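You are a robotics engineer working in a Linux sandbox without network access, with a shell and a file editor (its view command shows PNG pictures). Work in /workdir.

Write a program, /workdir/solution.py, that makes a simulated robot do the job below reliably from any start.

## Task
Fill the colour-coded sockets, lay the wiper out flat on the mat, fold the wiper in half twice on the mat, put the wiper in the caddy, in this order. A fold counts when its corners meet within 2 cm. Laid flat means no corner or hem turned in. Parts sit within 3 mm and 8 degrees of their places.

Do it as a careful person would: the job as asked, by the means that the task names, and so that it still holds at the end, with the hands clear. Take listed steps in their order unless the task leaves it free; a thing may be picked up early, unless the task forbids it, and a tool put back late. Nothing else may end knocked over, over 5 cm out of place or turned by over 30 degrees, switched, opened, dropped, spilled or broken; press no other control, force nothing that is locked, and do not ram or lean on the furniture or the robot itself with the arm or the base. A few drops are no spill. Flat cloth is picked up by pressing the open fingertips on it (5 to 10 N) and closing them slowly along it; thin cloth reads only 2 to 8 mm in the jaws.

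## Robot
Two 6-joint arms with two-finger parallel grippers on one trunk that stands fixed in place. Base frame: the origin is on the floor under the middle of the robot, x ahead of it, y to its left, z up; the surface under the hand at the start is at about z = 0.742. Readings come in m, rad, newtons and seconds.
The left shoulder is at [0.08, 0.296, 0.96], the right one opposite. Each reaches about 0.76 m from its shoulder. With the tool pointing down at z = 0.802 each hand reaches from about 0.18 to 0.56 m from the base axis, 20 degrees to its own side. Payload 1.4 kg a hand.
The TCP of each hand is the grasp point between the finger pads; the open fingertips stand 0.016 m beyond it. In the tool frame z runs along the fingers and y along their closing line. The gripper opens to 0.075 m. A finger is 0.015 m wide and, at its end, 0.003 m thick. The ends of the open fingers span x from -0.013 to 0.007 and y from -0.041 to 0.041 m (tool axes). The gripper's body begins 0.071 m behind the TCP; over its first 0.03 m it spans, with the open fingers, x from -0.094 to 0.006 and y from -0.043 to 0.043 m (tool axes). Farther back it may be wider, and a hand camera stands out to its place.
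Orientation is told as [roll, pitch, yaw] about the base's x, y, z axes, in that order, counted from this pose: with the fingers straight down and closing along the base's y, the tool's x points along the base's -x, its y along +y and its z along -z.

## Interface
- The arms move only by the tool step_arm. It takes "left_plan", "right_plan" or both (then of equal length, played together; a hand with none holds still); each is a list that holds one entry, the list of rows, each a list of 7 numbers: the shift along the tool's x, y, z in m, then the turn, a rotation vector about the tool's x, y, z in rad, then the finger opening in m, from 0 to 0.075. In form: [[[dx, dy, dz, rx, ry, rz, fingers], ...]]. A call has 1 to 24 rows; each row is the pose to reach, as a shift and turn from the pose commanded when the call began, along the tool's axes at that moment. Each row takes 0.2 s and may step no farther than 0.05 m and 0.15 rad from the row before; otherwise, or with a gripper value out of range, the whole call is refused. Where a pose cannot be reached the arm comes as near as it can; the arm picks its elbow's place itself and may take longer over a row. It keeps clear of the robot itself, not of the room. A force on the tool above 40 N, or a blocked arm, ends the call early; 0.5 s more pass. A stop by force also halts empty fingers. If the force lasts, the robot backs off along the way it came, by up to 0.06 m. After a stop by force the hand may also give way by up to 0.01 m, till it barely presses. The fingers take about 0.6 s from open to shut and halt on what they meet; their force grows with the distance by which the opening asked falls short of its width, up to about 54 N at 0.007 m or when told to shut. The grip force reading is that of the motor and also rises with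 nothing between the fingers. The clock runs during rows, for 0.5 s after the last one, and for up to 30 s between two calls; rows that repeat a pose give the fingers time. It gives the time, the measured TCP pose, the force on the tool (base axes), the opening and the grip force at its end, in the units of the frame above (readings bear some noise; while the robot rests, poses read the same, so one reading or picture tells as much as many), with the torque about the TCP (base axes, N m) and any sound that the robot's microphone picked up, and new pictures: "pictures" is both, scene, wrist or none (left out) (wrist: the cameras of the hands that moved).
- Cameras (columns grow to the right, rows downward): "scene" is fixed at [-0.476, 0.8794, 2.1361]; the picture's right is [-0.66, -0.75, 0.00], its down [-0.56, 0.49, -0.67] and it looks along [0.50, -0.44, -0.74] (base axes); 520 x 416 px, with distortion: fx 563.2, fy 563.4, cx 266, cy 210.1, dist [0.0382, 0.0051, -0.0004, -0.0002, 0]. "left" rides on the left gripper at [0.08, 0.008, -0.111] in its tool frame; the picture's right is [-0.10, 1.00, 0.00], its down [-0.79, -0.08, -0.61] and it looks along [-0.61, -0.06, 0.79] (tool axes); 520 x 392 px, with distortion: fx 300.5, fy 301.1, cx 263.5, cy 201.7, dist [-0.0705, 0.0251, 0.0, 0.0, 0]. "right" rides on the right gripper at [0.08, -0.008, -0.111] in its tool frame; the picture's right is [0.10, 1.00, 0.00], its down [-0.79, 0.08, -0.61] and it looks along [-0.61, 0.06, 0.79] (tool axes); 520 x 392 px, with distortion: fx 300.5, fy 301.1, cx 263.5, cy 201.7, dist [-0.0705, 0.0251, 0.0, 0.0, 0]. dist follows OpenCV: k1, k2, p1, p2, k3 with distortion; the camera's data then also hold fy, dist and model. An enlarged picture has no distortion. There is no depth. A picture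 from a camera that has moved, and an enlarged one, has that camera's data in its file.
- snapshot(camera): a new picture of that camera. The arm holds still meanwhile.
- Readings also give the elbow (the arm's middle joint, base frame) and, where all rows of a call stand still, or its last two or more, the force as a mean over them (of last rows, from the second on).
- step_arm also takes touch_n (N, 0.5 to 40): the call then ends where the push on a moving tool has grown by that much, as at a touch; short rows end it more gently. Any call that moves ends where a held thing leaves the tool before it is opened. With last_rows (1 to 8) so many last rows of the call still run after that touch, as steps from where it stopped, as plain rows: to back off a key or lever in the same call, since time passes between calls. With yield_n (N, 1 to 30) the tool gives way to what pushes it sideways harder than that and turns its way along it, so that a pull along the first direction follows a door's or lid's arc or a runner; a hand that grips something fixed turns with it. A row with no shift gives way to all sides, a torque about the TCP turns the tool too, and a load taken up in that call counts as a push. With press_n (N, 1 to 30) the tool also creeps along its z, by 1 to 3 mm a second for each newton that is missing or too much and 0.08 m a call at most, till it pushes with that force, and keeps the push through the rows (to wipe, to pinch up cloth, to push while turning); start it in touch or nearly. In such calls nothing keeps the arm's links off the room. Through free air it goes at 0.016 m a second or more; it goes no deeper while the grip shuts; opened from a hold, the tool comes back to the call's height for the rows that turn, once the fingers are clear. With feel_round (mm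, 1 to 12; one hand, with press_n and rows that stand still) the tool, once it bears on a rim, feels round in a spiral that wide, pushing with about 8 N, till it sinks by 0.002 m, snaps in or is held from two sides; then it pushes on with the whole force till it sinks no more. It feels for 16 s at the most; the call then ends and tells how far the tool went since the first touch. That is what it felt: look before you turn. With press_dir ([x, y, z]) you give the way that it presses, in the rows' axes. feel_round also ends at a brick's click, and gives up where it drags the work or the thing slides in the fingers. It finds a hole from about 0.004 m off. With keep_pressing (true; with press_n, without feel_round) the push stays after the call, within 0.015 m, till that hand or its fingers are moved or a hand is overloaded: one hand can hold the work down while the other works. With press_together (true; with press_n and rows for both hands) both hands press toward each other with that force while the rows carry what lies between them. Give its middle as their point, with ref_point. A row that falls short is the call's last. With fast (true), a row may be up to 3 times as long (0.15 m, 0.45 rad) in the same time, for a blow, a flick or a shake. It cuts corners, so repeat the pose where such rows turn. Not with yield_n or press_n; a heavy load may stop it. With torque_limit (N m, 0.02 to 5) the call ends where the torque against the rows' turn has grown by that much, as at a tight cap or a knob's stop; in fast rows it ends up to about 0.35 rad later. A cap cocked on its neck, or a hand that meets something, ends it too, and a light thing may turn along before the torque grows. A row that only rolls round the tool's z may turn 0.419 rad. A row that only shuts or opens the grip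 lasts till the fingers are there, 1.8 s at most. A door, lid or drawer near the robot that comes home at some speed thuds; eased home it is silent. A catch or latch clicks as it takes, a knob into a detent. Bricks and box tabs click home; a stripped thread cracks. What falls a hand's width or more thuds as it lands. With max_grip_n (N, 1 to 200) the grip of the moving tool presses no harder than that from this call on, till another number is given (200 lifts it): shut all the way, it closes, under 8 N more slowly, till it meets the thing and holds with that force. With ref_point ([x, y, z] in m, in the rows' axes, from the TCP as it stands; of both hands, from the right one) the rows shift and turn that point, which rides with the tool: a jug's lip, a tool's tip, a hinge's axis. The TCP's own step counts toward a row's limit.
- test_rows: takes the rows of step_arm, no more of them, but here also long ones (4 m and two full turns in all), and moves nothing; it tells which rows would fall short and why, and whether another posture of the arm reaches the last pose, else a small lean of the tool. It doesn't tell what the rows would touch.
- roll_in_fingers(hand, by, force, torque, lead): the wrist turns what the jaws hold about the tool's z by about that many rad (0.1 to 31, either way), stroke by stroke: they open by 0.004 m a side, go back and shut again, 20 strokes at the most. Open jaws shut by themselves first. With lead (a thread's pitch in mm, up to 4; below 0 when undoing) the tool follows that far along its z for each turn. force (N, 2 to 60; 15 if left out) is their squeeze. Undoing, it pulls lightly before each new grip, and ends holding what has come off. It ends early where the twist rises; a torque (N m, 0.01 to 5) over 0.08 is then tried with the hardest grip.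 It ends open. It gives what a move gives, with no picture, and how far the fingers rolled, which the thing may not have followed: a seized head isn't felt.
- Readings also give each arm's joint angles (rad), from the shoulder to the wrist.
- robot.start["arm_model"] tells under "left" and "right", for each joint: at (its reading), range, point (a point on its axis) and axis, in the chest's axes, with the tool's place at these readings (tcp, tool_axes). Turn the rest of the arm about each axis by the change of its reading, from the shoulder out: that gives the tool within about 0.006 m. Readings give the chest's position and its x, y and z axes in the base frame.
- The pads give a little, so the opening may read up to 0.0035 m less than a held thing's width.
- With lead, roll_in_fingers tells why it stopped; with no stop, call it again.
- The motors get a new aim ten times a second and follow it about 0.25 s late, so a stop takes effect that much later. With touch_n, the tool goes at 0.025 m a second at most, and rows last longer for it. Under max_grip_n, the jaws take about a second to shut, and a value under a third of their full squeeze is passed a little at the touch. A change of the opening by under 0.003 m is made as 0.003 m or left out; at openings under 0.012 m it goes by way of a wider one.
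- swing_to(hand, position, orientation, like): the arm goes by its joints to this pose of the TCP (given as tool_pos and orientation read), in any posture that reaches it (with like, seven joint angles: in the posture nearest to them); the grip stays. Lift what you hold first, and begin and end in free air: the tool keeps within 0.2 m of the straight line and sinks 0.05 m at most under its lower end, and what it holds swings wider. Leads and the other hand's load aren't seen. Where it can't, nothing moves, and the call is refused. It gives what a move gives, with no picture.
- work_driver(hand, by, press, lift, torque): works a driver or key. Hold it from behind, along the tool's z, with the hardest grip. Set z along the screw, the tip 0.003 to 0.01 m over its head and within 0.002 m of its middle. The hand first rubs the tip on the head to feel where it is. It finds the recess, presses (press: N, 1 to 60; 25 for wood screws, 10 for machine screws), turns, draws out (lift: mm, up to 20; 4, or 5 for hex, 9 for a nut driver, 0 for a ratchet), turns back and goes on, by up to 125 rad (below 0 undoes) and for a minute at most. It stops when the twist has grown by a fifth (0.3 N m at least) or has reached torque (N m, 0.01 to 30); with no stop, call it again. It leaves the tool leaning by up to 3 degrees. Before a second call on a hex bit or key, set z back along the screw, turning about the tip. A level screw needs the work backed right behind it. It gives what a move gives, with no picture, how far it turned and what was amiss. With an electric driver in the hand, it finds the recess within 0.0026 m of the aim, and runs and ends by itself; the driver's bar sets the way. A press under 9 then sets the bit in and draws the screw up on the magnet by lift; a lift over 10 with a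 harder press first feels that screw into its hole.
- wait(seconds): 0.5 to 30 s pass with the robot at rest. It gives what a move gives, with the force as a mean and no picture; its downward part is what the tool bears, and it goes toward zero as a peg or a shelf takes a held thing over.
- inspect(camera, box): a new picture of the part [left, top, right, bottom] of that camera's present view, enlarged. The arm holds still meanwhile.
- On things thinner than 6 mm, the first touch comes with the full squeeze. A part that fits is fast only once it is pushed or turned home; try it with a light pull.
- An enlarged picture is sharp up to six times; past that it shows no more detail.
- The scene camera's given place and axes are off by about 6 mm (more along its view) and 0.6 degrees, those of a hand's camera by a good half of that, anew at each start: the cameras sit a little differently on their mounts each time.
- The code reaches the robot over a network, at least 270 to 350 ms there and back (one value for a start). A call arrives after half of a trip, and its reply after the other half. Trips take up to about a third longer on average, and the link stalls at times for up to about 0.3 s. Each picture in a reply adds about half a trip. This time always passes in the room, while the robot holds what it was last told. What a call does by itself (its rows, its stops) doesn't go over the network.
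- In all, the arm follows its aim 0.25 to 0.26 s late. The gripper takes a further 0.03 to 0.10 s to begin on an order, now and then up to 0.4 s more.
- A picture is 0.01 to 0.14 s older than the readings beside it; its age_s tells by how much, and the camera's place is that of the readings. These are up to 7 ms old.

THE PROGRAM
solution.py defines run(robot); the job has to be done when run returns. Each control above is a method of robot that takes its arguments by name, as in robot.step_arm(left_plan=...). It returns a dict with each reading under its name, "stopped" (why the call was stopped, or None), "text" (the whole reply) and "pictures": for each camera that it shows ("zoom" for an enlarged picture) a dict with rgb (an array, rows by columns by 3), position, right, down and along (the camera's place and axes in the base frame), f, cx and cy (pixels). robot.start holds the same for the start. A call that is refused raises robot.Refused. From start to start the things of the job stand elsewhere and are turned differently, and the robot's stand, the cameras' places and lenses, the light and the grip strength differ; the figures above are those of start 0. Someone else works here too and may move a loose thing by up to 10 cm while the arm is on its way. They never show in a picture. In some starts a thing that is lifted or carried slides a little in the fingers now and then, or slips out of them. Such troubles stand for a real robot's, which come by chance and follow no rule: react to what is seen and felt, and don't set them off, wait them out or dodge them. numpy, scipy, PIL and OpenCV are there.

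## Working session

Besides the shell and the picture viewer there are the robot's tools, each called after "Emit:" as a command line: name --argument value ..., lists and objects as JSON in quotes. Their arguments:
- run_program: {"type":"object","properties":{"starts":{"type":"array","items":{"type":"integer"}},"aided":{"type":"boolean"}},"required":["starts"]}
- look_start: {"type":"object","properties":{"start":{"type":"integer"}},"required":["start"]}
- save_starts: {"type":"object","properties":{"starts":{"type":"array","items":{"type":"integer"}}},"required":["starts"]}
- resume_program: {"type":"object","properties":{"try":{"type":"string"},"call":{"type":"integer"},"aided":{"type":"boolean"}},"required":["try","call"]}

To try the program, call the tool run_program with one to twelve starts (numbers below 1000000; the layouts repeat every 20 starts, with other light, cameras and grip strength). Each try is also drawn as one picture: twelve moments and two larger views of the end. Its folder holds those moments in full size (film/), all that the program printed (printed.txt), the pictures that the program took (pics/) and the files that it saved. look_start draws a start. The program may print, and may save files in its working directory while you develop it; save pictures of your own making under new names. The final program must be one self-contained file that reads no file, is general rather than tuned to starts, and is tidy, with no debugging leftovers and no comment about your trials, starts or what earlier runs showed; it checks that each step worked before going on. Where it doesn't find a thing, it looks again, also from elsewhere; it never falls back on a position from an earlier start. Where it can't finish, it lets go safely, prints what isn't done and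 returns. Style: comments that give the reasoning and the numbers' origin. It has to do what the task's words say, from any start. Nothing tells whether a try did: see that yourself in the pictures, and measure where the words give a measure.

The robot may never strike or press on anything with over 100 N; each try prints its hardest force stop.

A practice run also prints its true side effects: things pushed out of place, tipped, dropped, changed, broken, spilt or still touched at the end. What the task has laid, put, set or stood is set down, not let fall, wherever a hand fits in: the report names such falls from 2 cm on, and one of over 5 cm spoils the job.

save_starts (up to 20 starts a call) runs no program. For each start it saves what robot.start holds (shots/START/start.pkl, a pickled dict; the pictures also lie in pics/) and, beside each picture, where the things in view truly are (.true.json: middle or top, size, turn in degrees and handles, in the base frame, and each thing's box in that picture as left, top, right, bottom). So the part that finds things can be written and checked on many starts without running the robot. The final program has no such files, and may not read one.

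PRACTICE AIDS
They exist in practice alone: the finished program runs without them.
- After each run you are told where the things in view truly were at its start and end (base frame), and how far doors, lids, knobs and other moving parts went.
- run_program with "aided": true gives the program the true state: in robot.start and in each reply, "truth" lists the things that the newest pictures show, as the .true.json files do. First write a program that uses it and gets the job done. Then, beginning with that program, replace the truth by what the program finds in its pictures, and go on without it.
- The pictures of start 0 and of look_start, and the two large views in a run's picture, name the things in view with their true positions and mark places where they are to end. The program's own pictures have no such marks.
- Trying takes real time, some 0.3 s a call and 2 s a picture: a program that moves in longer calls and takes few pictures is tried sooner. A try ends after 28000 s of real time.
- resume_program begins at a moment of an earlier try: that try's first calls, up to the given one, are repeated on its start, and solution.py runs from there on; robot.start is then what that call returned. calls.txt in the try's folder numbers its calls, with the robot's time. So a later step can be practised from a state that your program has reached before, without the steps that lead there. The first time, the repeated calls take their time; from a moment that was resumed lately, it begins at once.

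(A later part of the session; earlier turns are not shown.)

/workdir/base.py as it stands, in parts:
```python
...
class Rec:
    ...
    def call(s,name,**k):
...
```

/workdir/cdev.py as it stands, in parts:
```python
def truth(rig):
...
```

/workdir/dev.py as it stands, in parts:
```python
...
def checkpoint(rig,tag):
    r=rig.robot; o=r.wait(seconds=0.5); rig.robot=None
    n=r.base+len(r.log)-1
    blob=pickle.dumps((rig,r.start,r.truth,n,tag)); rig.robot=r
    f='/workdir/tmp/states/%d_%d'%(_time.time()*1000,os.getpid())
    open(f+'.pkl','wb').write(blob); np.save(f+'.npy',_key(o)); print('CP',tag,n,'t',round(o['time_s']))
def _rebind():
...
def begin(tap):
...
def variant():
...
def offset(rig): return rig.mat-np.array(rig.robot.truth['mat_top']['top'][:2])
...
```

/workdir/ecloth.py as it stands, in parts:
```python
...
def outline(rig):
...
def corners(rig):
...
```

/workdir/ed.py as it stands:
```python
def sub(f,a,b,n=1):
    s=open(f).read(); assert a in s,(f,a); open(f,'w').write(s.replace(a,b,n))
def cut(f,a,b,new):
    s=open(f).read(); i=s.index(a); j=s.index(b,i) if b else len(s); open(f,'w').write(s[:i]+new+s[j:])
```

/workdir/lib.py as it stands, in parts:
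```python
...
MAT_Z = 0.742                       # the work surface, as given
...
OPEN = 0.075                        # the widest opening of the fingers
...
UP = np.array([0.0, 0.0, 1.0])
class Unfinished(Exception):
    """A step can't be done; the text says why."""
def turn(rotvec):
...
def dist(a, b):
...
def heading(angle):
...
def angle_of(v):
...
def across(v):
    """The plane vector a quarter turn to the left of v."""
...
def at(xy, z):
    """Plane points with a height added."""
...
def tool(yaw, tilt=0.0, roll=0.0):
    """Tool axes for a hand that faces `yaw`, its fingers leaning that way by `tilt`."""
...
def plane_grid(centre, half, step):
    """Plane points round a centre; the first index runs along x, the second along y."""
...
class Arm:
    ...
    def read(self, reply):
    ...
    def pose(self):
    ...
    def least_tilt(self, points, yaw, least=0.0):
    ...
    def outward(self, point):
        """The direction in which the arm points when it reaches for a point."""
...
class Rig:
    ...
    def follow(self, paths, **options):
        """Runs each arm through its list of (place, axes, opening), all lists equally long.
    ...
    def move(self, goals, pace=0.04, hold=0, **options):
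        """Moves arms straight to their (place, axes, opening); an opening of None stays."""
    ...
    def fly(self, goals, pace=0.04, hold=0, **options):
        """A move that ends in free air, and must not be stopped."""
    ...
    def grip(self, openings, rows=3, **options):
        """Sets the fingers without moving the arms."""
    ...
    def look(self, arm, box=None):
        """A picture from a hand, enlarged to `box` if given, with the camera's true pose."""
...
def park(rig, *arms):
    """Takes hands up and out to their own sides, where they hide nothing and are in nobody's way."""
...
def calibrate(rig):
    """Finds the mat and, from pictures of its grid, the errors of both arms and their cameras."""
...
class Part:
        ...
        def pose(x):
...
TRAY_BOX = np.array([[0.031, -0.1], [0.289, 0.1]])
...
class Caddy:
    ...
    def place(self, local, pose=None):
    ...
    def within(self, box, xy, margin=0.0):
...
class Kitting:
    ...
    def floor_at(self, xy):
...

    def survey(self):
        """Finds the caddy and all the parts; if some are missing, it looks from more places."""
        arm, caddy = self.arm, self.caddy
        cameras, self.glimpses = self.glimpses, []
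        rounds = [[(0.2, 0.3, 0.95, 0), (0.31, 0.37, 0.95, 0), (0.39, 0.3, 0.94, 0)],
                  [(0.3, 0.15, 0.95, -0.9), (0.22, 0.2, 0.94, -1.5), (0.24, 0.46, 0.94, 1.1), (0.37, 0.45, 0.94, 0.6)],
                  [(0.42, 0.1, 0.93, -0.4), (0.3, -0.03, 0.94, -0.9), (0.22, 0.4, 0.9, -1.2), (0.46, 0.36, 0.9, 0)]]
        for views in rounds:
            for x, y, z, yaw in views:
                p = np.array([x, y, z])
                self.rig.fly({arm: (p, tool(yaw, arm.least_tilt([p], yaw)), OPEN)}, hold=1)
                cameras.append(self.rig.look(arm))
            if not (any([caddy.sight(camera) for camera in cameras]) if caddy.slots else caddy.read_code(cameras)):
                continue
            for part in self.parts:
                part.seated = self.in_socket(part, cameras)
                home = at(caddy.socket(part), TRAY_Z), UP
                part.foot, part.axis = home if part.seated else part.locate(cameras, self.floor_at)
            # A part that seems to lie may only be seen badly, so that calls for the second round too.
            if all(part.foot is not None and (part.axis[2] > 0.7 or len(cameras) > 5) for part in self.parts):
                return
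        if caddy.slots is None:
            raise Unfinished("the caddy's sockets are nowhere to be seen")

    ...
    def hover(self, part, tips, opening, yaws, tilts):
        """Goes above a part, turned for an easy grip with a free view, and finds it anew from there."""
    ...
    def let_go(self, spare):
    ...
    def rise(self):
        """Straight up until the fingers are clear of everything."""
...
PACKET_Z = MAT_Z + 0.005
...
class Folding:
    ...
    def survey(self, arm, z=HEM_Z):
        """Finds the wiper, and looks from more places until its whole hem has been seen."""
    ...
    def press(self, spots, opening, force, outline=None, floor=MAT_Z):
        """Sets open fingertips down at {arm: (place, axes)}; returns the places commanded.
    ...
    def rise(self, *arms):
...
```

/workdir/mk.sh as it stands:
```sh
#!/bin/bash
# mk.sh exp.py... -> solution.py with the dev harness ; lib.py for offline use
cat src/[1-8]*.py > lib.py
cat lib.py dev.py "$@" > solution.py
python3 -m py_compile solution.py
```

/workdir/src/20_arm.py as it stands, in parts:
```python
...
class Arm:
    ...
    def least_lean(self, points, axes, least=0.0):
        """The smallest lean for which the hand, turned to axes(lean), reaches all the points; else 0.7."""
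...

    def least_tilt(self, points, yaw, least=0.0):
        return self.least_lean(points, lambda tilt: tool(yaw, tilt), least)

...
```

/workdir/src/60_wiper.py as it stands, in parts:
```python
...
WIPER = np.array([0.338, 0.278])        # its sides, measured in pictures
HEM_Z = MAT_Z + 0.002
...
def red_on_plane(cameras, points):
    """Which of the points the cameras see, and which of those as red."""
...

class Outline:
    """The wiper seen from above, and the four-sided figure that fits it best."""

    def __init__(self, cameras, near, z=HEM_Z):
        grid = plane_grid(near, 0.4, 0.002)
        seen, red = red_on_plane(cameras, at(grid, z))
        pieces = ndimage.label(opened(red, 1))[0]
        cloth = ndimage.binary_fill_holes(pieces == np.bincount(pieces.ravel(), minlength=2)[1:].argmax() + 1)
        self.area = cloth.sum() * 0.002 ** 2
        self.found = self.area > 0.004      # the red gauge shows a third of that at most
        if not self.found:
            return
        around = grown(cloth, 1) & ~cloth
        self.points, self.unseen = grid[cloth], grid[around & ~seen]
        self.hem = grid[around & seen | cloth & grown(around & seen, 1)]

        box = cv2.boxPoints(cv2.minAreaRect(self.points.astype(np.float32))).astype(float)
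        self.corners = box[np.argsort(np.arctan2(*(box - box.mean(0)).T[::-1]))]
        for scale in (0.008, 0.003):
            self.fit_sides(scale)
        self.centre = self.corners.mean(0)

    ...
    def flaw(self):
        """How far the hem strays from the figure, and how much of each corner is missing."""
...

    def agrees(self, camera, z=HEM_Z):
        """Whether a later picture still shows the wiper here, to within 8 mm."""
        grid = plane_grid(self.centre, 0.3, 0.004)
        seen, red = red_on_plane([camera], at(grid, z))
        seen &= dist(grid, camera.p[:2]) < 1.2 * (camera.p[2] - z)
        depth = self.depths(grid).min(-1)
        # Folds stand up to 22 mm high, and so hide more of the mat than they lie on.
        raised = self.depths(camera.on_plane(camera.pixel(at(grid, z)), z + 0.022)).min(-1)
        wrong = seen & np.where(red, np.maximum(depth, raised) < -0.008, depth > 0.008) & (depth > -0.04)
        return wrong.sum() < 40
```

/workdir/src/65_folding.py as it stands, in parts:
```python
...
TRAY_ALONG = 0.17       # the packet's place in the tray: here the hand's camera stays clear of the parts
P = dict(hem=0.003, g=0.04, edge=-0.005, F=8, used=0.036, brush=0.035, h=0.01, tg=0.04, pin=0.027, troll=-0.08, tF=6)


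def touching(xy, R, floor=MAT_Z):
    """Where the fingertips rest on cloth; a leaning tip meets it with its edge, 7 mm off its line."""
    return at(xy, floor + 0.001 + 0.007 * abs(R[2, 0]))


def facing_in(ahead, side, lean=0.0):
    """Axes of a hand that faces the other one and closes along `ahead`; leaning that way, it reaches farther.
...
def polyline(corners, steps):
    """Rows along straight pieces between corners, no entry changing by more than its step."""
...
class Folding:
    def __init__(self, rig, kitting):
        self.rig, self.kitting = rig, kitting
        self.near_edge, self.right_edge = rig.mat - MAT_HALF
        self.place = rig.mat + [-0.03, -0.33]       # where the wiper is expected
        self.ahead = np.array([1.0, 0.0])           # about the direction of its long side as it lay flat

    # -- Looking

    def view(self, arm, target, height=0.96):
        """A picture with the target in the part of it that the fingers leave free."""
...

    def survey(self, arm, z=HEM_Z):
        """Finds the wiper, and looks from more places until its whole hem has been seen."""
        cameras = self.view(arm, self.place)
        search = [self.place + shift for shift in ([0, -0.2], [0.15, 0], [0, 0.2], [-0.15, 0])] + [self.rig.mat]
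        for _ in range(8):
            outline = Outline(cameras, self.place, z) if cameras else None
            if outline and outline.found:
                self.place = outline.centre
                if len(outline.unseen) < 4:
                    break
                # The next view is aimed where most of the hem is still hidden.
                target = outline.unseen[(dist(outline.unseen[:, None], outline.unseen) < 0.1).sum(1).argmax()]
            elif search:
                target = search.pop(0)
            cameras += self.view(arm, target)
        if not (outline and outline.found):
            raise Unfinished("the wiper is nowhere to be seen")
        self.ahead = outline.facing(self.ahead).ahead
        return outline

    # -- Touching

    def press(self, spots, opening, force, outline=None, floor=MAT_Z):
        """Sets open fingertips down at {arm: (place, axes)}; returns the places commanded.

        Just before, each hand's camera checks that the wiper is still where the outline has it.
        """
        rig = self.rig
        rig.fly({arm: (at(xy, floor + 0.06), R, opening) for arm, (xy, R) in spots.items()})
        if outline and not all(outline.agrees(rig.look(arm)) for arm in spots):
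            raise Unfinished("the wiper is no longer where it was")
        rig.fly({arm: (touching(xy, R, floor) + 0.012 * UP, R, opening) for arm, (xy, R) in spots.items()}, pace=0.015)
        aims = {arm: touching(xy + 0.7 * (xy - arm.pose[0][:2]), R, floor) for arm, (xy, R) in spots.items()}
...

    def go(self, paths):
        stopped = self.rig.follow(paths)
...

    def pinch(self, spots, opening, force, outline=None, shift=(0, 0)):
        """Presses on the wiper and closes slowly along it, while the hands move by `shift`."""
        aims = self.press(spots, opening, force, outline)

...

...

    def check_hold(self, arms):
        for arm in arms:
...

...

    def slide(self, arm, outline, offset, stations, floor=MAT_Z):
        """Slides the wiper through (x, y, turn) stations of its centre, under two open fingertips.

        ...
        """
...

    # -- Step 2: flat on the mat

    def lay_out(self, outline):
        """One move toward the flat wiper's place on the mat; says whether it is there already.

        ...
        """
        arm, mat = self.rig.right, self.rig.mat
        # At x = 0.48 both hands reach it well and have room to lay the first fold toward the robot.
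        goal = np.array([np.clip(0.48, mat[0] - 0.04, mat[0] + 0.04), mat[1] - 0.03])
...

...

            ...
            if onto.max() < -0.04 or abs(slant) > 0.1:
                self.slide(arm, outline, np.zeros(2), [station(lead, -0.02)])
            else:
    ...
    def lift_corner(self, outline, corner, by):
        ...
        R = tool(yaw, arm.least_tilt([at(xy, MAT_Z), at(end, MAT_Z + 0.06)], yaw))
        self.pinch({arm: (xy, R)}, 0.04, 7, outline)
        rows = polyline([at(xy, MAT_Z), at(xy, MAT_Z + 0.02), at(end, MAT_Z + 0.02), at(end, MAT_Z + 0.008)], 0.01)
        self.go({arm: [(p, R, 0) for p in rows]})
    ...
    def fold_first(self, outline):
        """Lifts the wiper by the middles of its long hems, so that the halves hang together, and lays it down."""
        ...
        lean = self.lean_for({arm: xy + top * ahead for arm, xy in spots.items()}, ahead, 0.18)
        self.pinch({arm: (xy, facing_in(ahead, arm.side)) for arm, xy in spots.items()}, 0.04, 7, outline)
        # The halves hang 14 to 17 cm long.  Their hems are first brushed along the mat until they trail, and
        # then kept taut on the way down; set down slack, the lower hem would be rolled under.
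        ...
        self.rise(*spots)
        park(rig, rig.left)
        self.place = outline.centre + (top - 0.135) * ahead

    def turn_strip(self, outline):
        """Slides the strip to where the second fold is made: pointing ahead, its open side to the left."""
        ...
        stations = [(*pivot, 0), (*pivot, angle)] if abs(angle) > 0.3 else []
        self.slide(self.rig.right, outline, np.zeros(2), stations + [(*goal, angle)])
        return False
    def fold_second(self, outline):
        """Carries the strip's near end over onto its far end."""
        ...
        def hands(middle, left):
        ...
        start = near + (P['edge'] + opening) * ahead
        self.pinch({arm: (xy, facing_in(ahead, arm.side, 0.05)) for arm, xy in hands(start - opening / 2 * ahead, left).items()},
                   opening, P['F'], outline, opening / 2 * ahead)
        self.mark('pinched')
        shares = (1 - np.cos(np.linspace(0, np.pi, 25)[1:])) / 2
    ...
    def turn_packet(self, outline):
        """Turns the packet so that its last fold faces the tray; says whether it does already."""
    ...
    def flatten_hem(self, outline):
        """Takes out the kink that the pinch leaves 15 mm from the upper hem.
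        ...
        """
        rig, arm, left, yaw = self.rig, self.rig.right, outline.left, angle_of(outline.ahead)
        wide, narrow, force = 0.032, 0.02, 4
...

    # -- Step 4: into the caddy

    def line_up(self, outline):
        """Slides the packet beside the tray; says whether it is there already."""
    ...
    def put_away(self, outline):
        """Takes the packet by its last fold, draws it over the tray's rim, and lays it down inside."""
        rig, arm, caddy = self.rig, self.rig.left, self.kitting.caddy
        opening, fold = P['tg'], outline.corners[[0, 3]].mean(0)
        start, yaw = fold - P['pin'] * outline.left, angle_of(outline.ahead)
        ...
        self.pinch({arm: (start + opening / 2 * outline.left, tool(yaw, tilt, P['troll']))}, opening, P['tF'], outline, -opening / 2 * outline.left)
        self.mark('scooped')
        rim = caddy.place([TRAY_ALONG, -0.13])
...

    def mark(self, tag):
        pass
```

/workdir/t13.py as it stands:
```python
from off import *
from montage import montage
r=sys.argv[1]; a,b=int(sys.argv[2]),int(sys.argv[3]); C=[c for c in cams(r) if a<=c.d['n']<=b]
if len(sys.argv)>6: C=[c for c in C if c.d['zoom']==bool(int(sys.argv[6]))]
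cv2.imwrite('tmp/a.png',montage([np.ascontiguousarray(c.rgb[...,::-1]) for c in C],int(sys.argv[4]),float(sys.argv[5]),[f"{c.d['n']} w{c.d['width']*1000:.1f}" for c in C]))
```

Emit:
resume_program --try "081_start0" --call 307 --aided true

```text
start 0: the program ran to its end; ended at 465 s after 15 calls; force stops 0; side effects: none; picture: runs/085_start0/film.png
truly, at the start (base frame, m): oil dropper middle [0.234, 0.334, 0.782], turned 131.0 degrees; tip brush middle [0.233, 0.413, 0.776], turned 118.0 degrees; green gauge middle [0.215, 0.179, 0.773], turned -56.0 degrees; red gauge middle [0.249, 0.243, 0.773], turned -59.0 degrees; wax stick middle [0.323, 0.478, 0.771], turned -139.0 degrees; wiper middle [0.451, -0.362, 0.742], its own corners [[0.273, -0.248, 0.744], [0.298, -0.513, 0.742], [0.635, -0.481, 0.741], [0.603, -0.205, 0.743]], 99% lying open; mat top [0.42, -0.07, 0.742], turned -90.0 degrees; caddy top [0.488, 0.275, 0.744], turned -90.0 degrees; caddy middle [0.46, 0.275, 0.752], turned -90.0 degrees
truly, at the end (base frame, m): oil dropper middle [0.327, 0.355, 0.786], turned 143.0 degrees; tip brush middle [0.328, 0.314, 0.78], turned 130.0 degrees; green gauge middle [0.328, 0.275, 0.776], turned -78.0 degrees; red gauge middle [0.328, 0.235, 0.776], turned -79.0 degrees; wiper middle [0.497, -0.017, 0.746], its own corners [[0.574, -0.07, 0.762], [0.576, -0.082, 0.743], [0.578, -0.083, 0.745], [0.578, -0.075, 0.76]], 26% lying open; mat top [0.42, -0.07, 0.742], turned -90.0 degrees; caddy top [0.488, 0.275, 0.744], turned -90.0 degrees; caddy middle [0.46, 0.275, 0.752], turned -90.0 degrees; leaflet middle [0.769, 0.01, 0.873], turned -90.0 degrees
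variant 0
{'pin': 0.012, 'tg': 0.03}
begin [[-3, 9, 19], [2, 6, 17], [3, -1, 2]] w 45.4
scooped [[-2, 12, 19], [2, 7, 17], [3, -1, 2]] w 1.2
rim [[-2, 12, 19], [2, 7, 17], [2, -1, 2]] w 0.0
in [[-2, 12, 19], [2, 7, 17], [2, -1, 2]] w 0.0
Traceback (most recent call last):
  File "solution.py", line 1910, in experiment
    F.put_away(o); F.mark('out'); o=F.survey(l,TRAY_Z+0.005)
    ~~~~~~~~~~^^^
  File "solution.py", line 1815, in put_away
    self.check_hold([arm])
    ~~~~~~~~~~~~~~~^^^^^^^
  File "solution.py", line 1595, in check_hold
    raise Unfinished(f"the {arm.name} hand has no hold on the wiper")
<run_path>.Unfinished: the left hand has no hold on the wiper
```

Emit:
resume_program --try "081_start0" --call 307 --aided true

```text
start 0: the program ran to its end; ended at 455 s after 7 calls; force stops 0; side effects: shift cloth is still touched; picture: runs/086_start0/film.png
truly, at the start (base frame, m): oil dropper middle [0.234, 0.334, 0.782], turned 131.0 degrees; tip brush middle [0.233, 0.413, 0.776], turned 118.0 degrees; green gauge middle [0.215, 0.179, 0.773], turned -56.0 degrees; red gauge middle [0.249, 0.243, 0.773], turned -59.0 degrees; wax stick middle [0.323, 0.478, 0.771], turned -139.0 degrees; wiper middle [0.451, -0.362, 0.742], its own corners [[0.273, -0.248, 0.744], [0.298, -0.513, 0.742], [0.635, -0.481, 0.741], [0.603, -0.205, 0.743]], 99% lying open; mat top [0.42, -0.07, 0.742], turned -90.0 degrees; caddy top [0.488, 0.275, 0.744], turned -90.0 degrees; caddy middle [0.46, 0.275, 0.752], turned -90.0 degrees
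truly, at the end (base frame, m): oil dropper middle [0.327, 0.355, 0.786], turned 143.0 degrees; tip brush middle [0.328, 0.314, 0.78], turned 130.0 degrees; green gauge middle [0.328, 0.275, 0.776], turned -78.0 degrees; red gauge middle [0.328, 0.235, 0.776], turned -79.0 degrees; wax stick middle [0.328, 0.194, 0.774], turned -127.0 degrees; wiper middle [0.497, -0.016, 0.746], its own corners [[0.574, -0.067, 0.762], [0.576, -0.082, 0.743], [0.579, -0.083, 0.745], [0.578, -0.074, 0.76]], 25% lying open; mat top [0.42, -0.07, 0.742], turned -90.0 degrees; caddy top [0.488, 0.275, 0.744], turned -90.0 degrees; caddy middle [0.46, 0.275, 0.752], turned -90.0 degrees; leaflet middle [0.769, 0.01, 0.873], turned -90.0 degrees
variant 1
{'pin': 0.007, 'tg': 0.025}
begin [[-3, 9, 19], [2, 6, 17], [3, -1, 2]] w 45.4
Traceback (most recent call last):
  File "solution.py", line 1806, in put_away
    self.pinch({arm: (start + opening / 2 * outline.left, tool(yaw, tilt, P['troll']))}, opening, P['tF'], outline, -opening / 2 * outline.left)
    ~~~~~~~~~~^^^^^^^^^^^^^^^^^^^^^^^^^^^^^^^^^^^^^^^^^^^^^^^^^^^^^^^^^^^^^^^^^^^^^^^^^^^^^^^^^^^^^^^^^^^^^^^^^^^^^^^^^^^^^^^^^^^^^^^^^^^^^^^^^^
  File "solution.py", line 1590, in pinch
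    self.check_hold(spots)
    ~~~~~~~~~~~~~~~^^^^^^^
  File "solution.py", line 1595, in check_hold
    raise Unfinished(f"the {arm.name} hand has no hold on the wiper")
<run_path>.Unfinished: the left hand has no hold on the wiper
```

```bash
cd /workdir && cat > e33.py <<'E'
def experiment(tap):
    rig=begin(tap); F=rig.fold; r,l=rig.right,rig.left; o=rig.o
    yaw=angle_of(o.ahead); W0=truth(rig)[0]
    for dx,pin,roll,f,extra in VAR[variant()]:
        g=pin+0.012; start=o.corners[[0,3]].mean(0)+dx*o.ahead-pin*o.left
        R=tool(yaw,l.least_tilt([at(start,MAT_Z),at(start,MAT_Z+0.06)],yaw),roll)
        aim=F.press({l:(start+g/2*o.left,R)},g,f)[l]; out=[]
        def log(): out.append(f"{l.width*1e3:.1f}:{((l.pose[0][:2]-start)@o.left-l.width/2)*1e3:.1f}"); rig.look(l,[200,140,330,238])
        log()
        for a,b in ((1,0.66),(0.66,0.33),(0.33,0)):
            rig.follow({l:[(aim-at((g/2*(1-k)+extra*min(1,3*(1-k)))*o.left,0),R,g*k,f) for k in list(np.linspace(a,b,4))+[b]]}); log()
        p=l.pose[0]; rig.follow({l:[(p,R,0,f*k) for k in (0.6,0.3,0)]}); rig.move({l:(p+0.025*UP,R,0)},pace=0.008); log()
        W=truth(rig)[0]; print(dx,pin,roll,f,extra,out,((W-W0)[:,1]*1e3).round())
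        rig.move({l:(p+0.003*UP,R,0)},pace=0.008); rig.grip({l:0.03}); F.rise(l); W0=truth(rig)[0]
        o=F.survey(l,PACKET_Z)
VAR=[[(0.05,0.024,0.0,6,0.004),(-0.05,0.018,0.0,6,0.004),(0,0.035,0,6,0.004)]]
E
echo 0 > tmp/variant; ./mk.sh cdev.py e33.py
```

```text
(no output)
```

Emit:
resume_program --try "081_start0" --call 307 --aided true

```text
start 0: the program ran to its end; ended at 520 s after 61 calls; force stops 0; side effects: none; picture: runs/087_start0/film.png
truly, at the start (base frame, m): oil dropper middle [0.234, 0.334, 0.782], turned 131.0 degrees; tip brush middle [0.233, 0.413, 0.776], turned 118.0 degrees; green gauge middle [0.215, 0.179, 0.773], turned -56.0 degrees; red gauge middle [0.249, 0.243, 0.773], turned -59.0 degrees; wax stick middle [0.323, 0.478, 0.771], turned -139.0 degrees; wiper middle [0.451, -0.362, 0.742], its own corners [[0.273, -0.248, 0.744], [0.298, -0.513, 0.742], [0.635, -0.481, 0.741], [0.603, -0.205, 0.743]], 99% lying open; mat top [0.42, -0.07, 0.742], turned -90.0 degrees; caddy top [0.488, 0.275, 0.744], turned -90.0 degrees; caddy middle [0.46, 0.275, 0.752], turned -90.0 degrees
truly, at the end (base frame, m): oil dropper middle [0.327, 0.355, 0.786], turned 143.0 degrees; tip brush middle [0.328, 0.314, 0.78], turned 130.0 degrees; green gauge middle [0.328, 0.275, 0.776], turned -78.0 degrees; red gauge middle [0.328, 0.235, 0.776], turned -79.0 degrees; wax stick middle [0.328, 0.194, 0.774], turned -127.0 degrees; wiper middle [0.495, -0.005, 0.747], its own corners [[0.569, -0.059, 0.762], [0.572, -0.075, 0.743], [0.574, -0.076, 0.745], [0.57, -0.069, 0.76]], 25% lying open; mat top [0.42, -0.07, 0.742], turned -90.0 degrees; caddy top [0.488, 0.275, 0.744], turned -90.0 degrees; caddy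 middle [0.46, 0.275, 0.752], turned -90.0 degrees; leaflet middle [0.769, 0.01, 0.873], turned -90.0 degrees
variant 0
0.05 0.024 0.0 6 0.004 ['36.2:0.8', '24.0:3.0', '11.3:5.0', '4.1:7.1', '3.8:10.5'] [24.  9.  9. 10.]
-0.05 0.018 0.0 6 0.004 ['30.2:-0.0', '20.2:0.7', '10.8:2.6', '3.1:5.6', '3.1:6.8'] [2. 3. 2. 2.]
0 0.035 0 6 0.004 ['46.6:-0.5', '30.7:2.6', '14.9:5.6', '2.9:8.1', '2.9:10.9'] [11.  7.  8.  6.]
```

```bash
cd /workdir && python3 t13.py last 0 999 5 0.55 1
```

```text
(no output)
```

View /workdir/tmp/a.png

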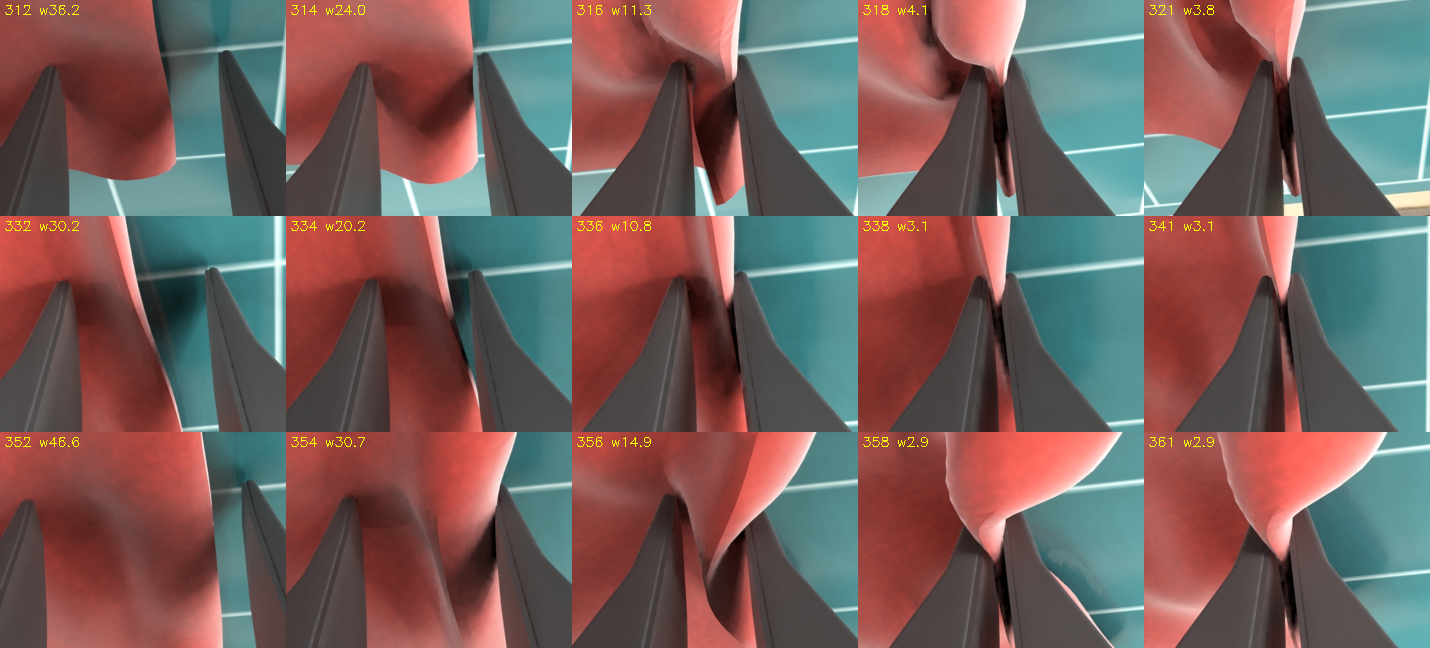

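```bash
cd /workdir && python3 - <<'E'
from ed import *
f='src/65_folding.py'
s=open(f).read()
a=s.index("    def press(self"); b=s.index("    def go(self")
s=s[:a]+'''    def hover(self, spots, opening, outline):
        """Goes above {arm: (place, axes)}, and checks from there that the wiper is still as the outline has it."""
        self.rig.fly({arm: (at(xy, MAT_Z + 0.06), R, opening) for arm, (xy, R) in spots.items()})
        cameras = [self.rig.look(arm) for arm in spots]
        if not all(outline.agrees(camera) for camera in cameras):
            raise Unfinished("the wiper is no longer where it was")
        return cameras

    def press(self, spots, opening, force):
        """Sets open fingertips down at {arm: (place, axes)}; returns the places commanded."""
        self.rig.fly({arm: (touching(xy, R) + 0.012 * UP, R, opening) for arm, (xy, R) in spots.items()}, pace=0.015)
        aims = {arm: touching(xy + 0.7 * (xy - arm.pose[0][:2]), R) for arm, (xy, R) in spots.items()}
        self.go({arm: [(aims[arm], R, opening, force * share) for share in (0, 0.3, 0.6, 1, 1)]
                 for arm, (_, R) in spots.items()})
        return aims

'''+s[b:]
s=s.replace('''def touching(xy, R, floor=MAT_Z):''','''def touching(xy, R):''').replace("return at(xy, floor + 0.001 + 0.007","return at(xy, MAT_Z + 0.001 + 0.007")
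s=s.replace("def pinch(self, spots, opening, force, outline=None, shift=(0, 0)):","def pinch(self, spots, opening, force, shift=(0, 0)):").replace("aims = self.press(spots, opening, force, outline)","aims = self.press(spots, opening, force)")
a=s.index("    def slide(self"); b=s.index("    # -- Step 2")
s=s[:a]+'''    def slide(self, outline, offset, stations):
        """Slides the wiper through (x, y, turn) stations of its centre, under the right hand's open fingertips.

        They hold it better than the mat does, so it follows them like a stiff card.
        """
        arm, rows = self.rig.right, np.array(polyline([(*outline.centre, 0)] + stations, [0.015, 0.015, 0.08]))
        spots = rows[:, :2] + (turn(rows[:, 2:] * UP) @ at(offset, 0))[:, :2]
        yaws = rows[:, 2] + np.mean([arm.outward(xy) for xy in spots] - rows[:, 2])
        tilt = max(arm.least_tilt([at(xy, MAT_Z), at(xy, MAT_Z + 0.06)], yaw) for xy, yaw in zip(spots[::-6], yaws[::-6]))
        start = {arm: (outline.centre + offset, tool(yaws[0] - rows[0, 2], tilt))}
        self.hover(start, OPEN, outline)
        self.press(start, OPEN, 3)
        R = tool(yaws[-1], tilt)
        self.go({arm: [(touching(xy, R), tool(yaw, tilt), OPEN, 3) for xy, yaw in zip(spots, yaws)]})
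        # Friction leaves the soft arm about 8 mm behind.
        end = touching(2 * spots[-1] - arm.pose[0][:2], R)
        self.go({arm: [(end, R, OPEN, 3)] * 2 + [(touching(spots[-1], R), R, OPEN, 0)]})
        self.rise(arm)
        self.place, self.ahead = rows[-1, :2], heading(angle_of(outline.ahead) + rows[-1, 2])

'''+s[b:]
s=s.replace("self.slide(arm, outline,","self.slide(outline,").replace("self.slide(self.rig.right, outline,","self.slide(outline,")
s=s.replace("arm, mat = self.rig.right, self.rig.mat\n","mat = self.rig.mat\n")
s=s.replace("        self.pinch({arm: (xy, R)}, 0.04, 7, outline)\n","        self.hover({arm: (xy, R)}, 0.04, outline)\n        self.pinch({arm: (xy, R)}, 0.04, 7)\n")
s=s.replace("        self.pinch({arm: (xy, facing_in(ahead, arm.side)) for arm, xy in spots.items()}, 0.04, 7, outline)\n","        holds = {arm: (xy, facing_in(ahead, arm.side)) for arm, xy in spots.items()}\n        self.hover(holds, 0.04, outline)\n        self.pinch(holds, 0.04, 7)\n")
s=s.replace("""        self.pinch({arm: (xy, facing_in(ahead, arm.side, 0.05)) for arm, xy in hands(start - opening / 2 * ahead, left).items()},
                   opening, P['F'], outline, opening / 2 * ahead)
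""","""        holds = {arm: (xy, facing_in(ahead, arm.side, 0.05)) for arm, xy in hands(start - opening / 2 * ahead, left).items()}
        self.hover(holds, opening, outline)
        self.pinch(holds, opening, P['F'], opening / 2 * ahead)
""")
a=s.index("        rig, arm, left, yaw = self.rig, self.rig.right, outline.left"); b=s.index("    # -- Step 4")
s=s[:a]+'''        arm, left, yaw = self.rig.right, outline.left, angle_of(outline.ahead)
        for hem in outline.corners[2] - 0.016 * outline.ahead, outline.corners[1] + 0.016 * outline.ahead:
            tilt = arm.least_tilt([at(hem + 0.04 * left, z) for z in (MAT_Z, MAT_Z + 0.06)], yaw)
            camera, = self.hover({arm: (hem, tool(yaw, tilt))}, 0.012, outline)
            pin = edge_seen(camera, hem, -left) + (0.034 + P['hem']) * left
            self.rig.fly({arm: (at(pin - 0.006 * left, MAT_Z + 0.035), tool(yaw, tilt, -0.15), None)})
            aim = self.press({arm: (pin - 0.006 * left, tool(yaw, tilt, -0.15))}, 0.012, 4)[arm] + 0.003 * UP
            # Rows are (opening, roll, force).  The lower finger pins the packet while the other lays the hem out.
            rows = polyline([(0.012, -0.15, 4), (0.034, -0.15, 4), (0.034, 0, 4), (0.034, 0, 4), (0.023, 0, 4),
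                             (0.023, 0, 4), (0.034, 0, 4), (0.034, 0, 0)], [0.003, 0.05, 1.5])
            self.go({arm: [(aim - at((gap - 0.012) / 2 * left, roll * gap / 2), tool(yaw, tilt, roll), gap, force)
                           for gap, roll, force in rows]})
            self.rise(arm)
            self.mark('flattened')

'''+s[b:]
a=s.index("        opening, fold = P['tg']"); b=s.index("        self.mark('scooped')")
s=s[:a]+'''        left, yaw, opening = outline.left, angle_of(outline.ahead), P['pin'] + 0.012
        fold, end = outline.corners[[0, 3]].mean(0), caddy.place([TRAY_ALONG, 0.075 - P['pin']])
        tilt = arm.least_tilt([at(xy, z) for xy in (fold - 0.03 * left, end) for z in (MAT_Z, MAT_Z + 0.06)], yaw)
        R = tool(yaw, tilt, P['troll'])
        camera, = self.hover({arm: (fold, R)}, opening, outline)
        start = edge_seen(camera, fold, left) - P['pin'] * left
        print('edge', round((start - fold) @ left * 1e3 + P['pin'] * 1e3, 1))
        self.pinch({arm: (start + opening / 2 * left, R)}, opening, P['tF'], -(opening / 2 + P['extra']) * left)
'''+s[b:]
s=s.replace("tg=0.04, pin=0.027","extra=0.0, pin=0.017")
open(f,'w').write(s)
f='src/60_wiper.py'
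sub(f,"class Outline:",'''def edge_seen(camera, near, outward):
    """Where a picture from straight above shows an edge of the packet that was within 2 cm of `near`."""
    steps = plane_grid([0, 0], [0.025, 0.01], 0.0005)
    seen, red = red_on_plane([camera], at(near + steps @ [outward, across(outward)], PACKET_Z))
    if not 0.1 < red.mean() < 0.9 or seen.mean() < 0.95:
        raise Unfinished("the wiper's edge doesn't show")
    return near + 0.05 * (red.mean() - 0.5) * outward


class Outline:''')
sub(f,"        self.area = cloth.sum()","        self.z, self.area = z, cloth.sum()")
sub(f,'''def agrees(self, camera, z=HEM_Z):
        """Whether a later picture still shows the wiper here, to within 8 mm."""
        grid = plane_grid(self.centre, 0.3, 0.004)''','''def agrees(self, camera):
        """Whether a later picture still shows the wiper here, to within 8 mm."""
        grid, z = plane_grid(self.centre, 0.3, 0.004), self.z''')
E
cat >> cdev.py <<'E'
Outline.z=PACKET_Z
E
./mk.sh cdev.py c1.py
```

```text
(no output)
```

Emit:
resume_program --try "071_start0" --call 264 --aided true

```text
start 0: the program ran to its end; ended at 398 s after 12 calls; force stops 0; side effects: none; picture: runs/088_start0/film.png
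truly, at the start (base frame, m): oil dropper middle [0.234, 0.334, 0.782], turned 131.0 degrees; tip brush middle [0.233, 0.413, 0.776], turned 118.0 degrees; green gauge middle [0.215, 0.179, 0.773], turned -56.0 degrees; red gauge middle [0.249, 0.243, 0.773], turned -59.0 degrees; wax stick middle [0.323, 0.478, 0.771], turned -139.0 degrees; wiper middle [0.451, -0.362, 0.742], its own corners [[0.273, -0.248, 0.744], [0.298, -0.513, 0.742], [0.635, -0.481, 0.741], [0.603, -0.205, 0.743]], 99% lying open; mat top [0.42, -0.07, 0.742], turned -90.0 degrees; caddy top [0.488, 0.275, 0.744], turned -90.0 degrees; caddy middle [0.46, 0.275, 0.752], turned -90.0 degrees
truly, at the end (base frame, m): oil dropper middle [0.327, 0.355, 0.786], turned 143.0 degrees; tip brush middle [0.328, 0.314, 0.78], turned 130.0 degrees; green gauge middle [0.328, 0.275, 0.776], turned -78.0 degrees; red gauge middle [0.328, 0.235, 0.776], turned -79.0 degrees; wax stick middle [0.328, 0.194, 0.774], turned -127.0 degrees; wiper middle [0.475, -0.056, 0.746], its own corners [[0.552, -0.112, 0.762], [0.555, -0.115, 0.743], [0.557, -0.116, 0.745], [0.558, -0.118, 0.76]], 25% lying open; leaflet middle [0.769, 0.01, 0.873], turned -90.0 degrees; caddy middle [0.46, 0.275, 0.752], turned -90.0 degrees
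spun t0 [[558,-118,20],[561,-121,1],[563,-122,3],[564,-124,18]] top22 w45.4,74.6 | size[172 138] flaw9 [ 5  7 10  3] err[12  9  8  7] uns0
Traceback (most recent call last):
  File "solution.py", line 548, in fly
    stopped = self.move(goals, pace, hold, **options)
  File "solution.py", line 544, in move
    return self.follow(self.line(goals, pace, hold), **options)
           ~~~~~~~~~~~^^^^^^^^^^^^^^^^^^^^^^^^^^^^^^^^^^^^^^^^^
  File "solution.py", line 502, in follow
    raise Unfinished(f"the {arm.name} hand can't reach {np.round(p, 3)}")
<run_path>.Unfinished: the right hand can't reach [ 0.545 -0.092  0.777]
```

```bash
cd /workdir && python3 - <<'E'
from ed import *
f='src/65_folding.py'
sub(f,"tilt = arm.least_tilt([at(hem + 0.04 * left, z) for z in (MAT_Z, MAT_Z + 0.06)], yaw)","tilt = arm.least_tilt([at(hem + 0.05 * left, z) for z in (MAT_Z, MAT_Z + 0.06)], yaw, roll=-0.15)")
f='src/20_arm.py'
sub(f,'''    def least_tilt(self, points, yaw, least=0.0):
        return self.least_lean(points, lambda tilt: tool(yaw, tilt), least)''','''    def least_tilt(self, points, yaw, least=0.0, roll=0.0):
        return self.least_lean(points, lambda tilt: tool(yaw, tilt, roll), least)''')
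E
./mk.sh cdev.py c1.py
```

```text
(no output)
```

Emit:
resume_program --try "071_start0" --call 264 --aided true

```text
start 0: the program ran to its end; ended at 477 s after 67 calls; force stops 0; side effects: none; picture: runs/089_start0/film.png
truly, at the start (base frame, m): oil dropper middle [0.234, 0.334, 0.782], turned 131.0 degrees; tip brush middle [0.233, 0.413, 0.776], turned 118.0 degrees; green gauge middle [0.215, 0.179, 0.773], turned -56.0 degrees; red gauge middle [0.249, 0.243, 0.773], turned -59.0 degrees; wax stick middle [0.323, 0.478, 0.771], turned -139.0 degrees; wiper middle [0.451, -0.362, 0.742], its own corners [[0.273, -0.248, 0.744], [0.298, -0.513, 0.742], [0.635, -0.481, 0.741], [0.603, -0.205, 0.743]], 99% lying open; mat top [0.42, -0.07, 0.742], turned -90.0 degrees; caddy top [0.488, 0.275, 0.744], turned -90.0 degrees; caddy middle [0.46, 0.275, 0.752], turned -90.0 degrees
truly, at the end (base frame, m): oil dropper middle [0.327, 0.355, 0.786], turned 143.0 degrees; tip brush middle [0.328, 0.314, 0.78], turned 130.0 degrees; green gauge middle [0.328, 0.275, 0.776], turned -78.0 degrees; red gauge middle [0.328, 0.235, 0.776], turned -79.0 degrees; wax stick middle [0.328, 0.194, 0.774], turned -127.0 degrees; wiper middle [0.5, 0.271, 0.748], its own corners [[0.588, 0.218, 0.757], [0.582, 0.212, 0.745], [0.584, 0.212, 0.747], [0.589, 0.216, 0.757]], 26% lying open; mat top [0.42, -0.07, 0.742], turned -90.0 degrees; caddy top [0.488, 0.275, 0.744], turned -90.0 degrees; caddy middle [0.46, 0.275, 0.752], turned -90.0 degrees
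spun t0 [[558,-118,20],[561,-121,1],[563,-122,3],[564,-124,18]] top22 w45.4,74.6 | size[172 138] flaw10 [ 5  9 10  4] err[13 10  9  7] uns0
flattened t409 [[562,-124,13],[562,-115,1],[564,-116,3],[566,-125,12]] top22 w45.4,34.3
flattened t425 [[561,-124,13],[561,-115,1],[563,-117,3],[565,-126,12]] top18 w45.4,34.3
ironed t0 [[561,-124,13],[561,-115,1],[563,-117,3],[565,-126,12]] top18 w45.4,74.4 | size[171 141] flaw5 [5 7 3 3] err[ 3 11  8  2] uns0
ironed 16
lined t0 [[580,-90,14],[581,-82,1],[583,-83,3],[584,-92,12]] top18 w45.4,74.4 | size[172 141] flaw5 [4 7 3 4] err[ 4 11 10  1] uns0
lined 15
CP lined 309 t 447
edge -4.4
scooped t457 [[587,-84,14],[584,-81,1],[586,-82,3],[588,-89,13]] top40 w3.1,74.4
rim t463 [[590,111,10],[584,108,1],[586,106,2],[591,107,9]] top59 w2.9,74.4
in t467 [[593,213,16],[588,206,3],[590,206,5],[595,210,15]] top42 w2.9,74.4
tray t0 [[594,212,15],[588,206,3],[590,206,5],[595,210,15]] top20 w74.9,74.4 | size[172 139] flaw8 [ 3 10  3  4] err[9 9 7 6] uns0
tray 15
```

```bash
cd /workdir && sed -n 140,200p src/30_mat.py
```

```text
def park(rig, *arms):
    """Takes hands up and out to their own sides, where they hide nothing and are in nobody's way."""
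    rig.fly({arm: (np.array([0.27, 0.42 * arm.side, 0.93]), tool(0), None) for arm in arms})


def calibrate(rig):
    """Finds the mat and, from pictures of its grid, the errors of both arms and their cameras."""
    park(rig, *rig.arms)
    scene = Camera(rig.robot.snapshot(camera="scene")["pictures"]["scene"])
    points = plane_grid((0.45, 0.0), (0.4, 0.6), 0.01)
    seen = opened(scene.sample(mat_colour(cv2.medianBlur(scene.rgb, 5), 1.3), at(points, MAT_Z)) > 0.5, 2)
    # If the scene camera can't see it, the first views are aimed at the table ahead.
    middle = np.percentile(points[seen], [3, 97], axis=0).mean(0) if seen.sum() > 200 else np.array([0.45, 0.0])

    # Ahead, to the arm's side, height, yaw toward the other side, tilt and roll: views that turn
    # each wrist joint both ways.  The later ones stand in for views that show too little grid.
    views = [(-0.17, 0.04, 0.94, 0.3, 0.0, 0.0), (-0.03, 0.10, 0.88, 0.7, 0.45, 0.0),
             (-0.08, 0.06, 0.87, 1.45, 0.15, 0.15), (-0.16, -0.02, 0.87, 1.0, -0.1, -0.2),
             (-0.17, 0.12, 0.86, -0.2, 0.15, 0.15), (-0.11, 0.08, 0.87, 0.6, 0.0, 0.0),
             (-0.14, 0.0, 0.92, 0.8, 0.1, 0.0), (-0.2, 0.1, 0.9, 0.3, 0.2, -0.1), (-0.1, 0.14, 0.9, 1.1, 0.2, 0.0)]
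    for arm in (rig.right, rig.left):
        cameras, tips = [], []
        between_tips = arm.camera_at(np.zeros(3), np.eye(3)).pixel(APEXES).mean(0)
        for ahead, aside, z, yaw, tilt, roll in views:
            p = at(middle + [ahead, aside * arm.side], z)
            R = tool(-yaw * arm.side, tilt, roll * arm.side)
            for _ in range(8):          # a view that is out of reach is taken from nearer by
                if arm.ease(p, R) < 0.05:
                    p[:2] -= 0.015 * heading(arm.outward(p))
            p[0] = max(p[0], 0.27)      # keeps the camera off the robot's own deck
            if arm.ease(p, R) < 0.02:
                continue
            rig.fly({arm: (p, R, OPEN)}, hold=1)
            camera = rig.look(arm)
            seen = fit_grid(camera, middle)
            if seen is None:
                continue
            if not cameras:
                # The first view settles which cell is which.  For the first arm it also places the
                # mat, and with that the frame in which everything else is measured.
                if rig.mat is None:
                    middle = middle - (seen.p - camera.p)[:2]
                    seen = seen.placed(at(camera.p, seen.p[2]), seen.R)
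                    middle = rig.mat = middle + mat_evidence([seen], middle)
                else:
                    seen = seen.placed(seen.p - at(mat_evidence([seen], middle), 0), seen.R)
            cameras.append(seen)
            arm.learn(seen)
            if len(cameras) >= 3:
                tips.append(rig.look(arm, np.r_[between_tips - [108, 81], between_tips + [108, 81]]))
            if len(cameras) >= 6:
                arm.apex_rays = find_fingertips(arm, tips)
                if arm.apex_rays is not None:
                    break
        if len(cameras) < 4 or np.any(np.abs(mat_evidence(cameras, middle)) > CELL / 2):
            raise Unfinished(f"the {arm.name} camera can't make out the mat's grid")
        arm.refit()
        park(rig, arm)
```

```bash
cd /workdir && python3 - <<'E'
from ed import *
f='src/65_folding.py'
s=open(f).read()
a=s.index("    def pinch(self"); b=s.index("    def check_hold")
s=s[:a]+'''    def pinch(self, spots, opening, force, shift=(0, 0), least=0.0012):
        """Presses on the wiper and closes slowly along it, while the hands move by `shift`.

        If less than `least` is then between the fingers, they smooth the cloth out again.
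        """
        aims = self.press(spots, opening, force)

        def paths(rows):
            return {arm: [(aims[arm] + at(shift, 0) * (1 - gap / opening), R, gap, force * share) for gap, share in rows]
                    for arm, (_, R) in spots.items()}

        for _ in range(4):
            # A pleat that buckles between the fingers can be taken for a lost hold, which ends the call.
            gap = min(arm.width for arm in spots)
            if not self.rig.follow(paths([(gap, 1)] + polyline([(gap, 1), (0, 1)], 0.0045) + [(0, 1)] * 3)):
                break
        self.widths = [round(arm.width * 1e3, 1) for arm in spots]
        if min(arm.width for arm in spots) < least:
            self.rig.follow(paths(polyline([(0, 1), (opening, 1), (opening, 0)], [0.0045, 0.5])))
            raise Unfinished("the fingers caught too little of the wiper")
        self.go(paths([(0, 0.5), (0, 0)]))

'''+s[b:]
s=s.replace("self.pinch(holds, opening, P['F'], opening / 2 * ahead)","self.pinch(holds, opening, P['F'], opening / 2 * ahead, least=0.0033)")
s=s.replace("""        print('edge', round((start - fold) @ left * 1e3 + P['pin'] * 1e3, 1))
""","").replace("-(opening / 2 + P['extra']) * left)","-(opening / 2 + P['extra']) * left, least=0.002)")
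s=s.replace("left, yaw, opening = outline.left, angle_of(outline.ahead), P['pin'] + 0.012\n","pin = P['pin'] + 0.002 * self.scoops\n        self.scoops += 1\n        left, yaw, opening = outline.left, angle_of(outline.ahead), pin + 0.012\n")
s=s.replace("0.075 - P['pin']","0.075 - pin").replace("left) - P['pin'] * left","left) - pin * left")
s=s.replace("""        self.ahead = np.array([1.0, 0.0])           # about the direction of its long side as it lay flat
""","""        self.ahead = np.array([1.0, 0.0])           # about the direction of its long side as it lay flat
        self.z = HEM_Z                              # the height of its outline
        self.smoothed = self.caddy_seen = False
        self.scoops = 0
""")
s=s.replace("    def survey(self, arm, z=HEM_Z):\n        \"\"\"Finds the wiper, and looks from more places until its whole hem has been seen.\"\"\"\n","    def survey(self):\n        \"\"\"Finds the wiper, and looks from more places until its whole hem has been seen.\"\"\"\n        arm, z = self.rig.left if self.place[1] > self.rig.mat[1] + 0.15 else self.rig.right, self.z\n        self.clear_for(arm)\n")
s=s.replace("    # -- Touching\n",'''    def clear_for(self, arm):
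        other = self.rig.right if arm is self.rig.left else self.rig.left
        if other.pose[0][1] * other.side < 0.4:
            park(self.rig, other)

    # -- Touching
''')
s=s.replace("        park(rig, rig.left)\n        self.place = outline.centre + (top","        self.place = outline.centre + (top").replace("        park(rig, rig.left)\n        self.place = end - 0.015 * ahead","        self.place, self.z, self.smoothed = end - 0.015 * ahead, PACKET_Z, False")
s=s.replace("        camera, = self.hover({arm: (fold, R)}, opening, outline)\n","        self.clear_for(arm)\n        camera, = self.hover({arm: (fold, R)}, opening, outline)\n")
s=s.replace("    def mark(self, tag):",'''    def let_go(self):
        """After a mishap: lowers what is still held, lets go of it and gets the hands clear."""
        rig = self.rig
        for arm in rig.arms:
            p, R = arm.pose
            if arm.gap < 0.005 and arm.width > 0.001:
                rig.move({arm: (at(p, min(p[2], self.kitting.floor_at(p) + 0.012)), R, 0)}, pace=0.012)
        rig.grip({arm: max(arm.width, 0.04) for arm in rig.arms}, rows=4)
        self.rise(*rig.arms)
        rig.fly({arm: (at(arm.pose[0], max(arm.pose[0][2], 0.87)), arm.pose[1], None) for arm in rig.arms})

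    def advance(self):
        """Looks how far the work has got, and makes the next move; says whether it is all done."""
        outline, caddy = self.survey(), self.kitting.caddy
        self.mark('seen', outline)
        folds = outline.folds()
        if folds == 0:
            if self.lay_out(outline):
                self.fold_first(outline)
        elif folds == 1:
            if self.turn_strip(outline):
                self.fold_second(outline)
        elif folds is None:
            raise SystemExit('mess')
        elif caddy.within(TRAY_BOX, outline.corners, 0.003).all():
            return True
        elif not self.smoothed:
            if self.turn_packet(outline):
                self.flatten_hem(outline)
                self.smoothed = True
        elif self.line_up(outline):
            self.put_away(outline)
        return False

    def run(self):
        for _ in range(30):
            try:
                if self.advance():
                    return
            except Unfinished as mishap:
                print(f"trying again: {mishap}")
                self.let_go()
        raise Unfinished("the wiper is not folded and put away")

    def mark(self, tag, outline=None):''')
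open(f,'w').write(s)
f='src/60_wiper.py'
sub(f,"    def agrees(self",'''    def folds(self):
        """How often the wiper is folded, going by its size; None if it lies askew or crumpled."""
        stray, missing = self.flaw()
        for folds, size in enumerate((WIPER, WIPER * [0.5, 1], WIPER / 2)):
            if np.all(np.abs(self.size - size) < 0.016) and stray < 0.02 and missing.max() < 0.022:
                return folds
        return None

    def agrees(self''')
E
cat > cdev.py <<'E'
def truth(rig):
    rig.robot.inspect(camera='scene',box=[0,0,520,416]); t=rig.robot.truth['wiper']; W=np.array(t['own_corners']); W[:,:2]+=offset(rig); return W,t
def now(rig): return max(o.get('time_s',0) for _,_,o in rig.robot.log)
def rep(rig,tag,o=None):
    W,t=truth(rig); s=f"{rig.robot.base+len(rig.robot.log)-1} {tag} t{now(rig):.0f} "+str(np.round((W-[0,0,MAT_Z])*1000).astype(int).tolist()).replace(' ','')+f" top{(t['top_z']-MAT_Z)*1e3:.0f} w{rig.left.width*1e3:.1f},{rig.right.width*1e3:.1f}"
    if o is not None:
        f,m=o.flaw(); s+=f" | size{(o.size*1e3).round().astype(int)} flaw{f*1e3:.0f} {(m*1e3).round().astype(int)} err{(dist(W[:,None,:2],o.corners).min(1)*1e3).round().astype(int)} uns{len(o.unseen)} folds{o.folds()}"
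    open('trace.txt','a').write(s+'\n')
    if VERBOSE: print(s)
    return W
SUM=[]
def _mark(self,tag,o=None):
    W=rep(self.rig,tag,o); d=np.sort(dist(W[:,None],W).ravel())*1e3
    if o is not None: k=o.folds(); SUM.append('F' if k==0 else f'S{d[6]:.0f}' if k==1 else f'P{d[-1]:.0f}' if k==2 else '?')
    elif tag in('pinched','scooped'): SUM.append(str(self.widths).replace(' ',''))
    if SNAPS and o is None: snaps(self.rig)
Folding.mark=_mark
def snaps(rig):
    for a in rig.arms: rig.look(a)
VERBOSE=1; SNAPS=0
Outline.z=PACKET_Z
E
cat > c2.py <<'E'
VERBOSE=0
_adv=Folding.advance
def _advance(self):
    checkpoint(self.rig,'wiper'); return _adv(self)
Folding.advance=_advance
def experiment(tap):
    rig=begin(tap); r,l=rig.right,rig.left; tag=rig.tag
    try:
        if tag=='start': calibrate(rig); checkpoint(rig,'cal'); tag='cal'
        if tag=='cal':
            K=rig.kit=Kitting(rig); K.run(); park(rig,l); rig.fold=Folding(rig,K); rig.v=int(rig.scene.p[0]*1e6)%len(VAR)
        P.update(VAR[rig.v]); SUM.append(str(list(VAR[rig.v].values()))); rig.fold.run(); park(rig,l,r)
    except SystemExit as e: print(e)
    finally: print(*SUM)
VAR=[dict(pin=0.012,extra=0),dict(pin=0.012,extra=0.008),dict(pin=0.015,extra=0.008)]
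E
sed -i "s/print('CP',tag,n,'t',round(o\['time_s'\]))/open('trace.txt','a').write(f'CP {tag} {n}\\\\n')/" dev.py; grep -n "CP" dev.py | cut -c1-200; ./mk.sh cdev.py c2.py; du -sh tmp/states runs; df -h . | tail -1
```

```text
20:    open(f+'.pkl','wb').write(blob); np.save(f+'.npy',_key(o)); open('trace.txt','a').write(f'CP {tag} {n}\n')
157M	tmp/states
2.8G	runs
/dev/vda        252G  4.4G   77G   6% /
```

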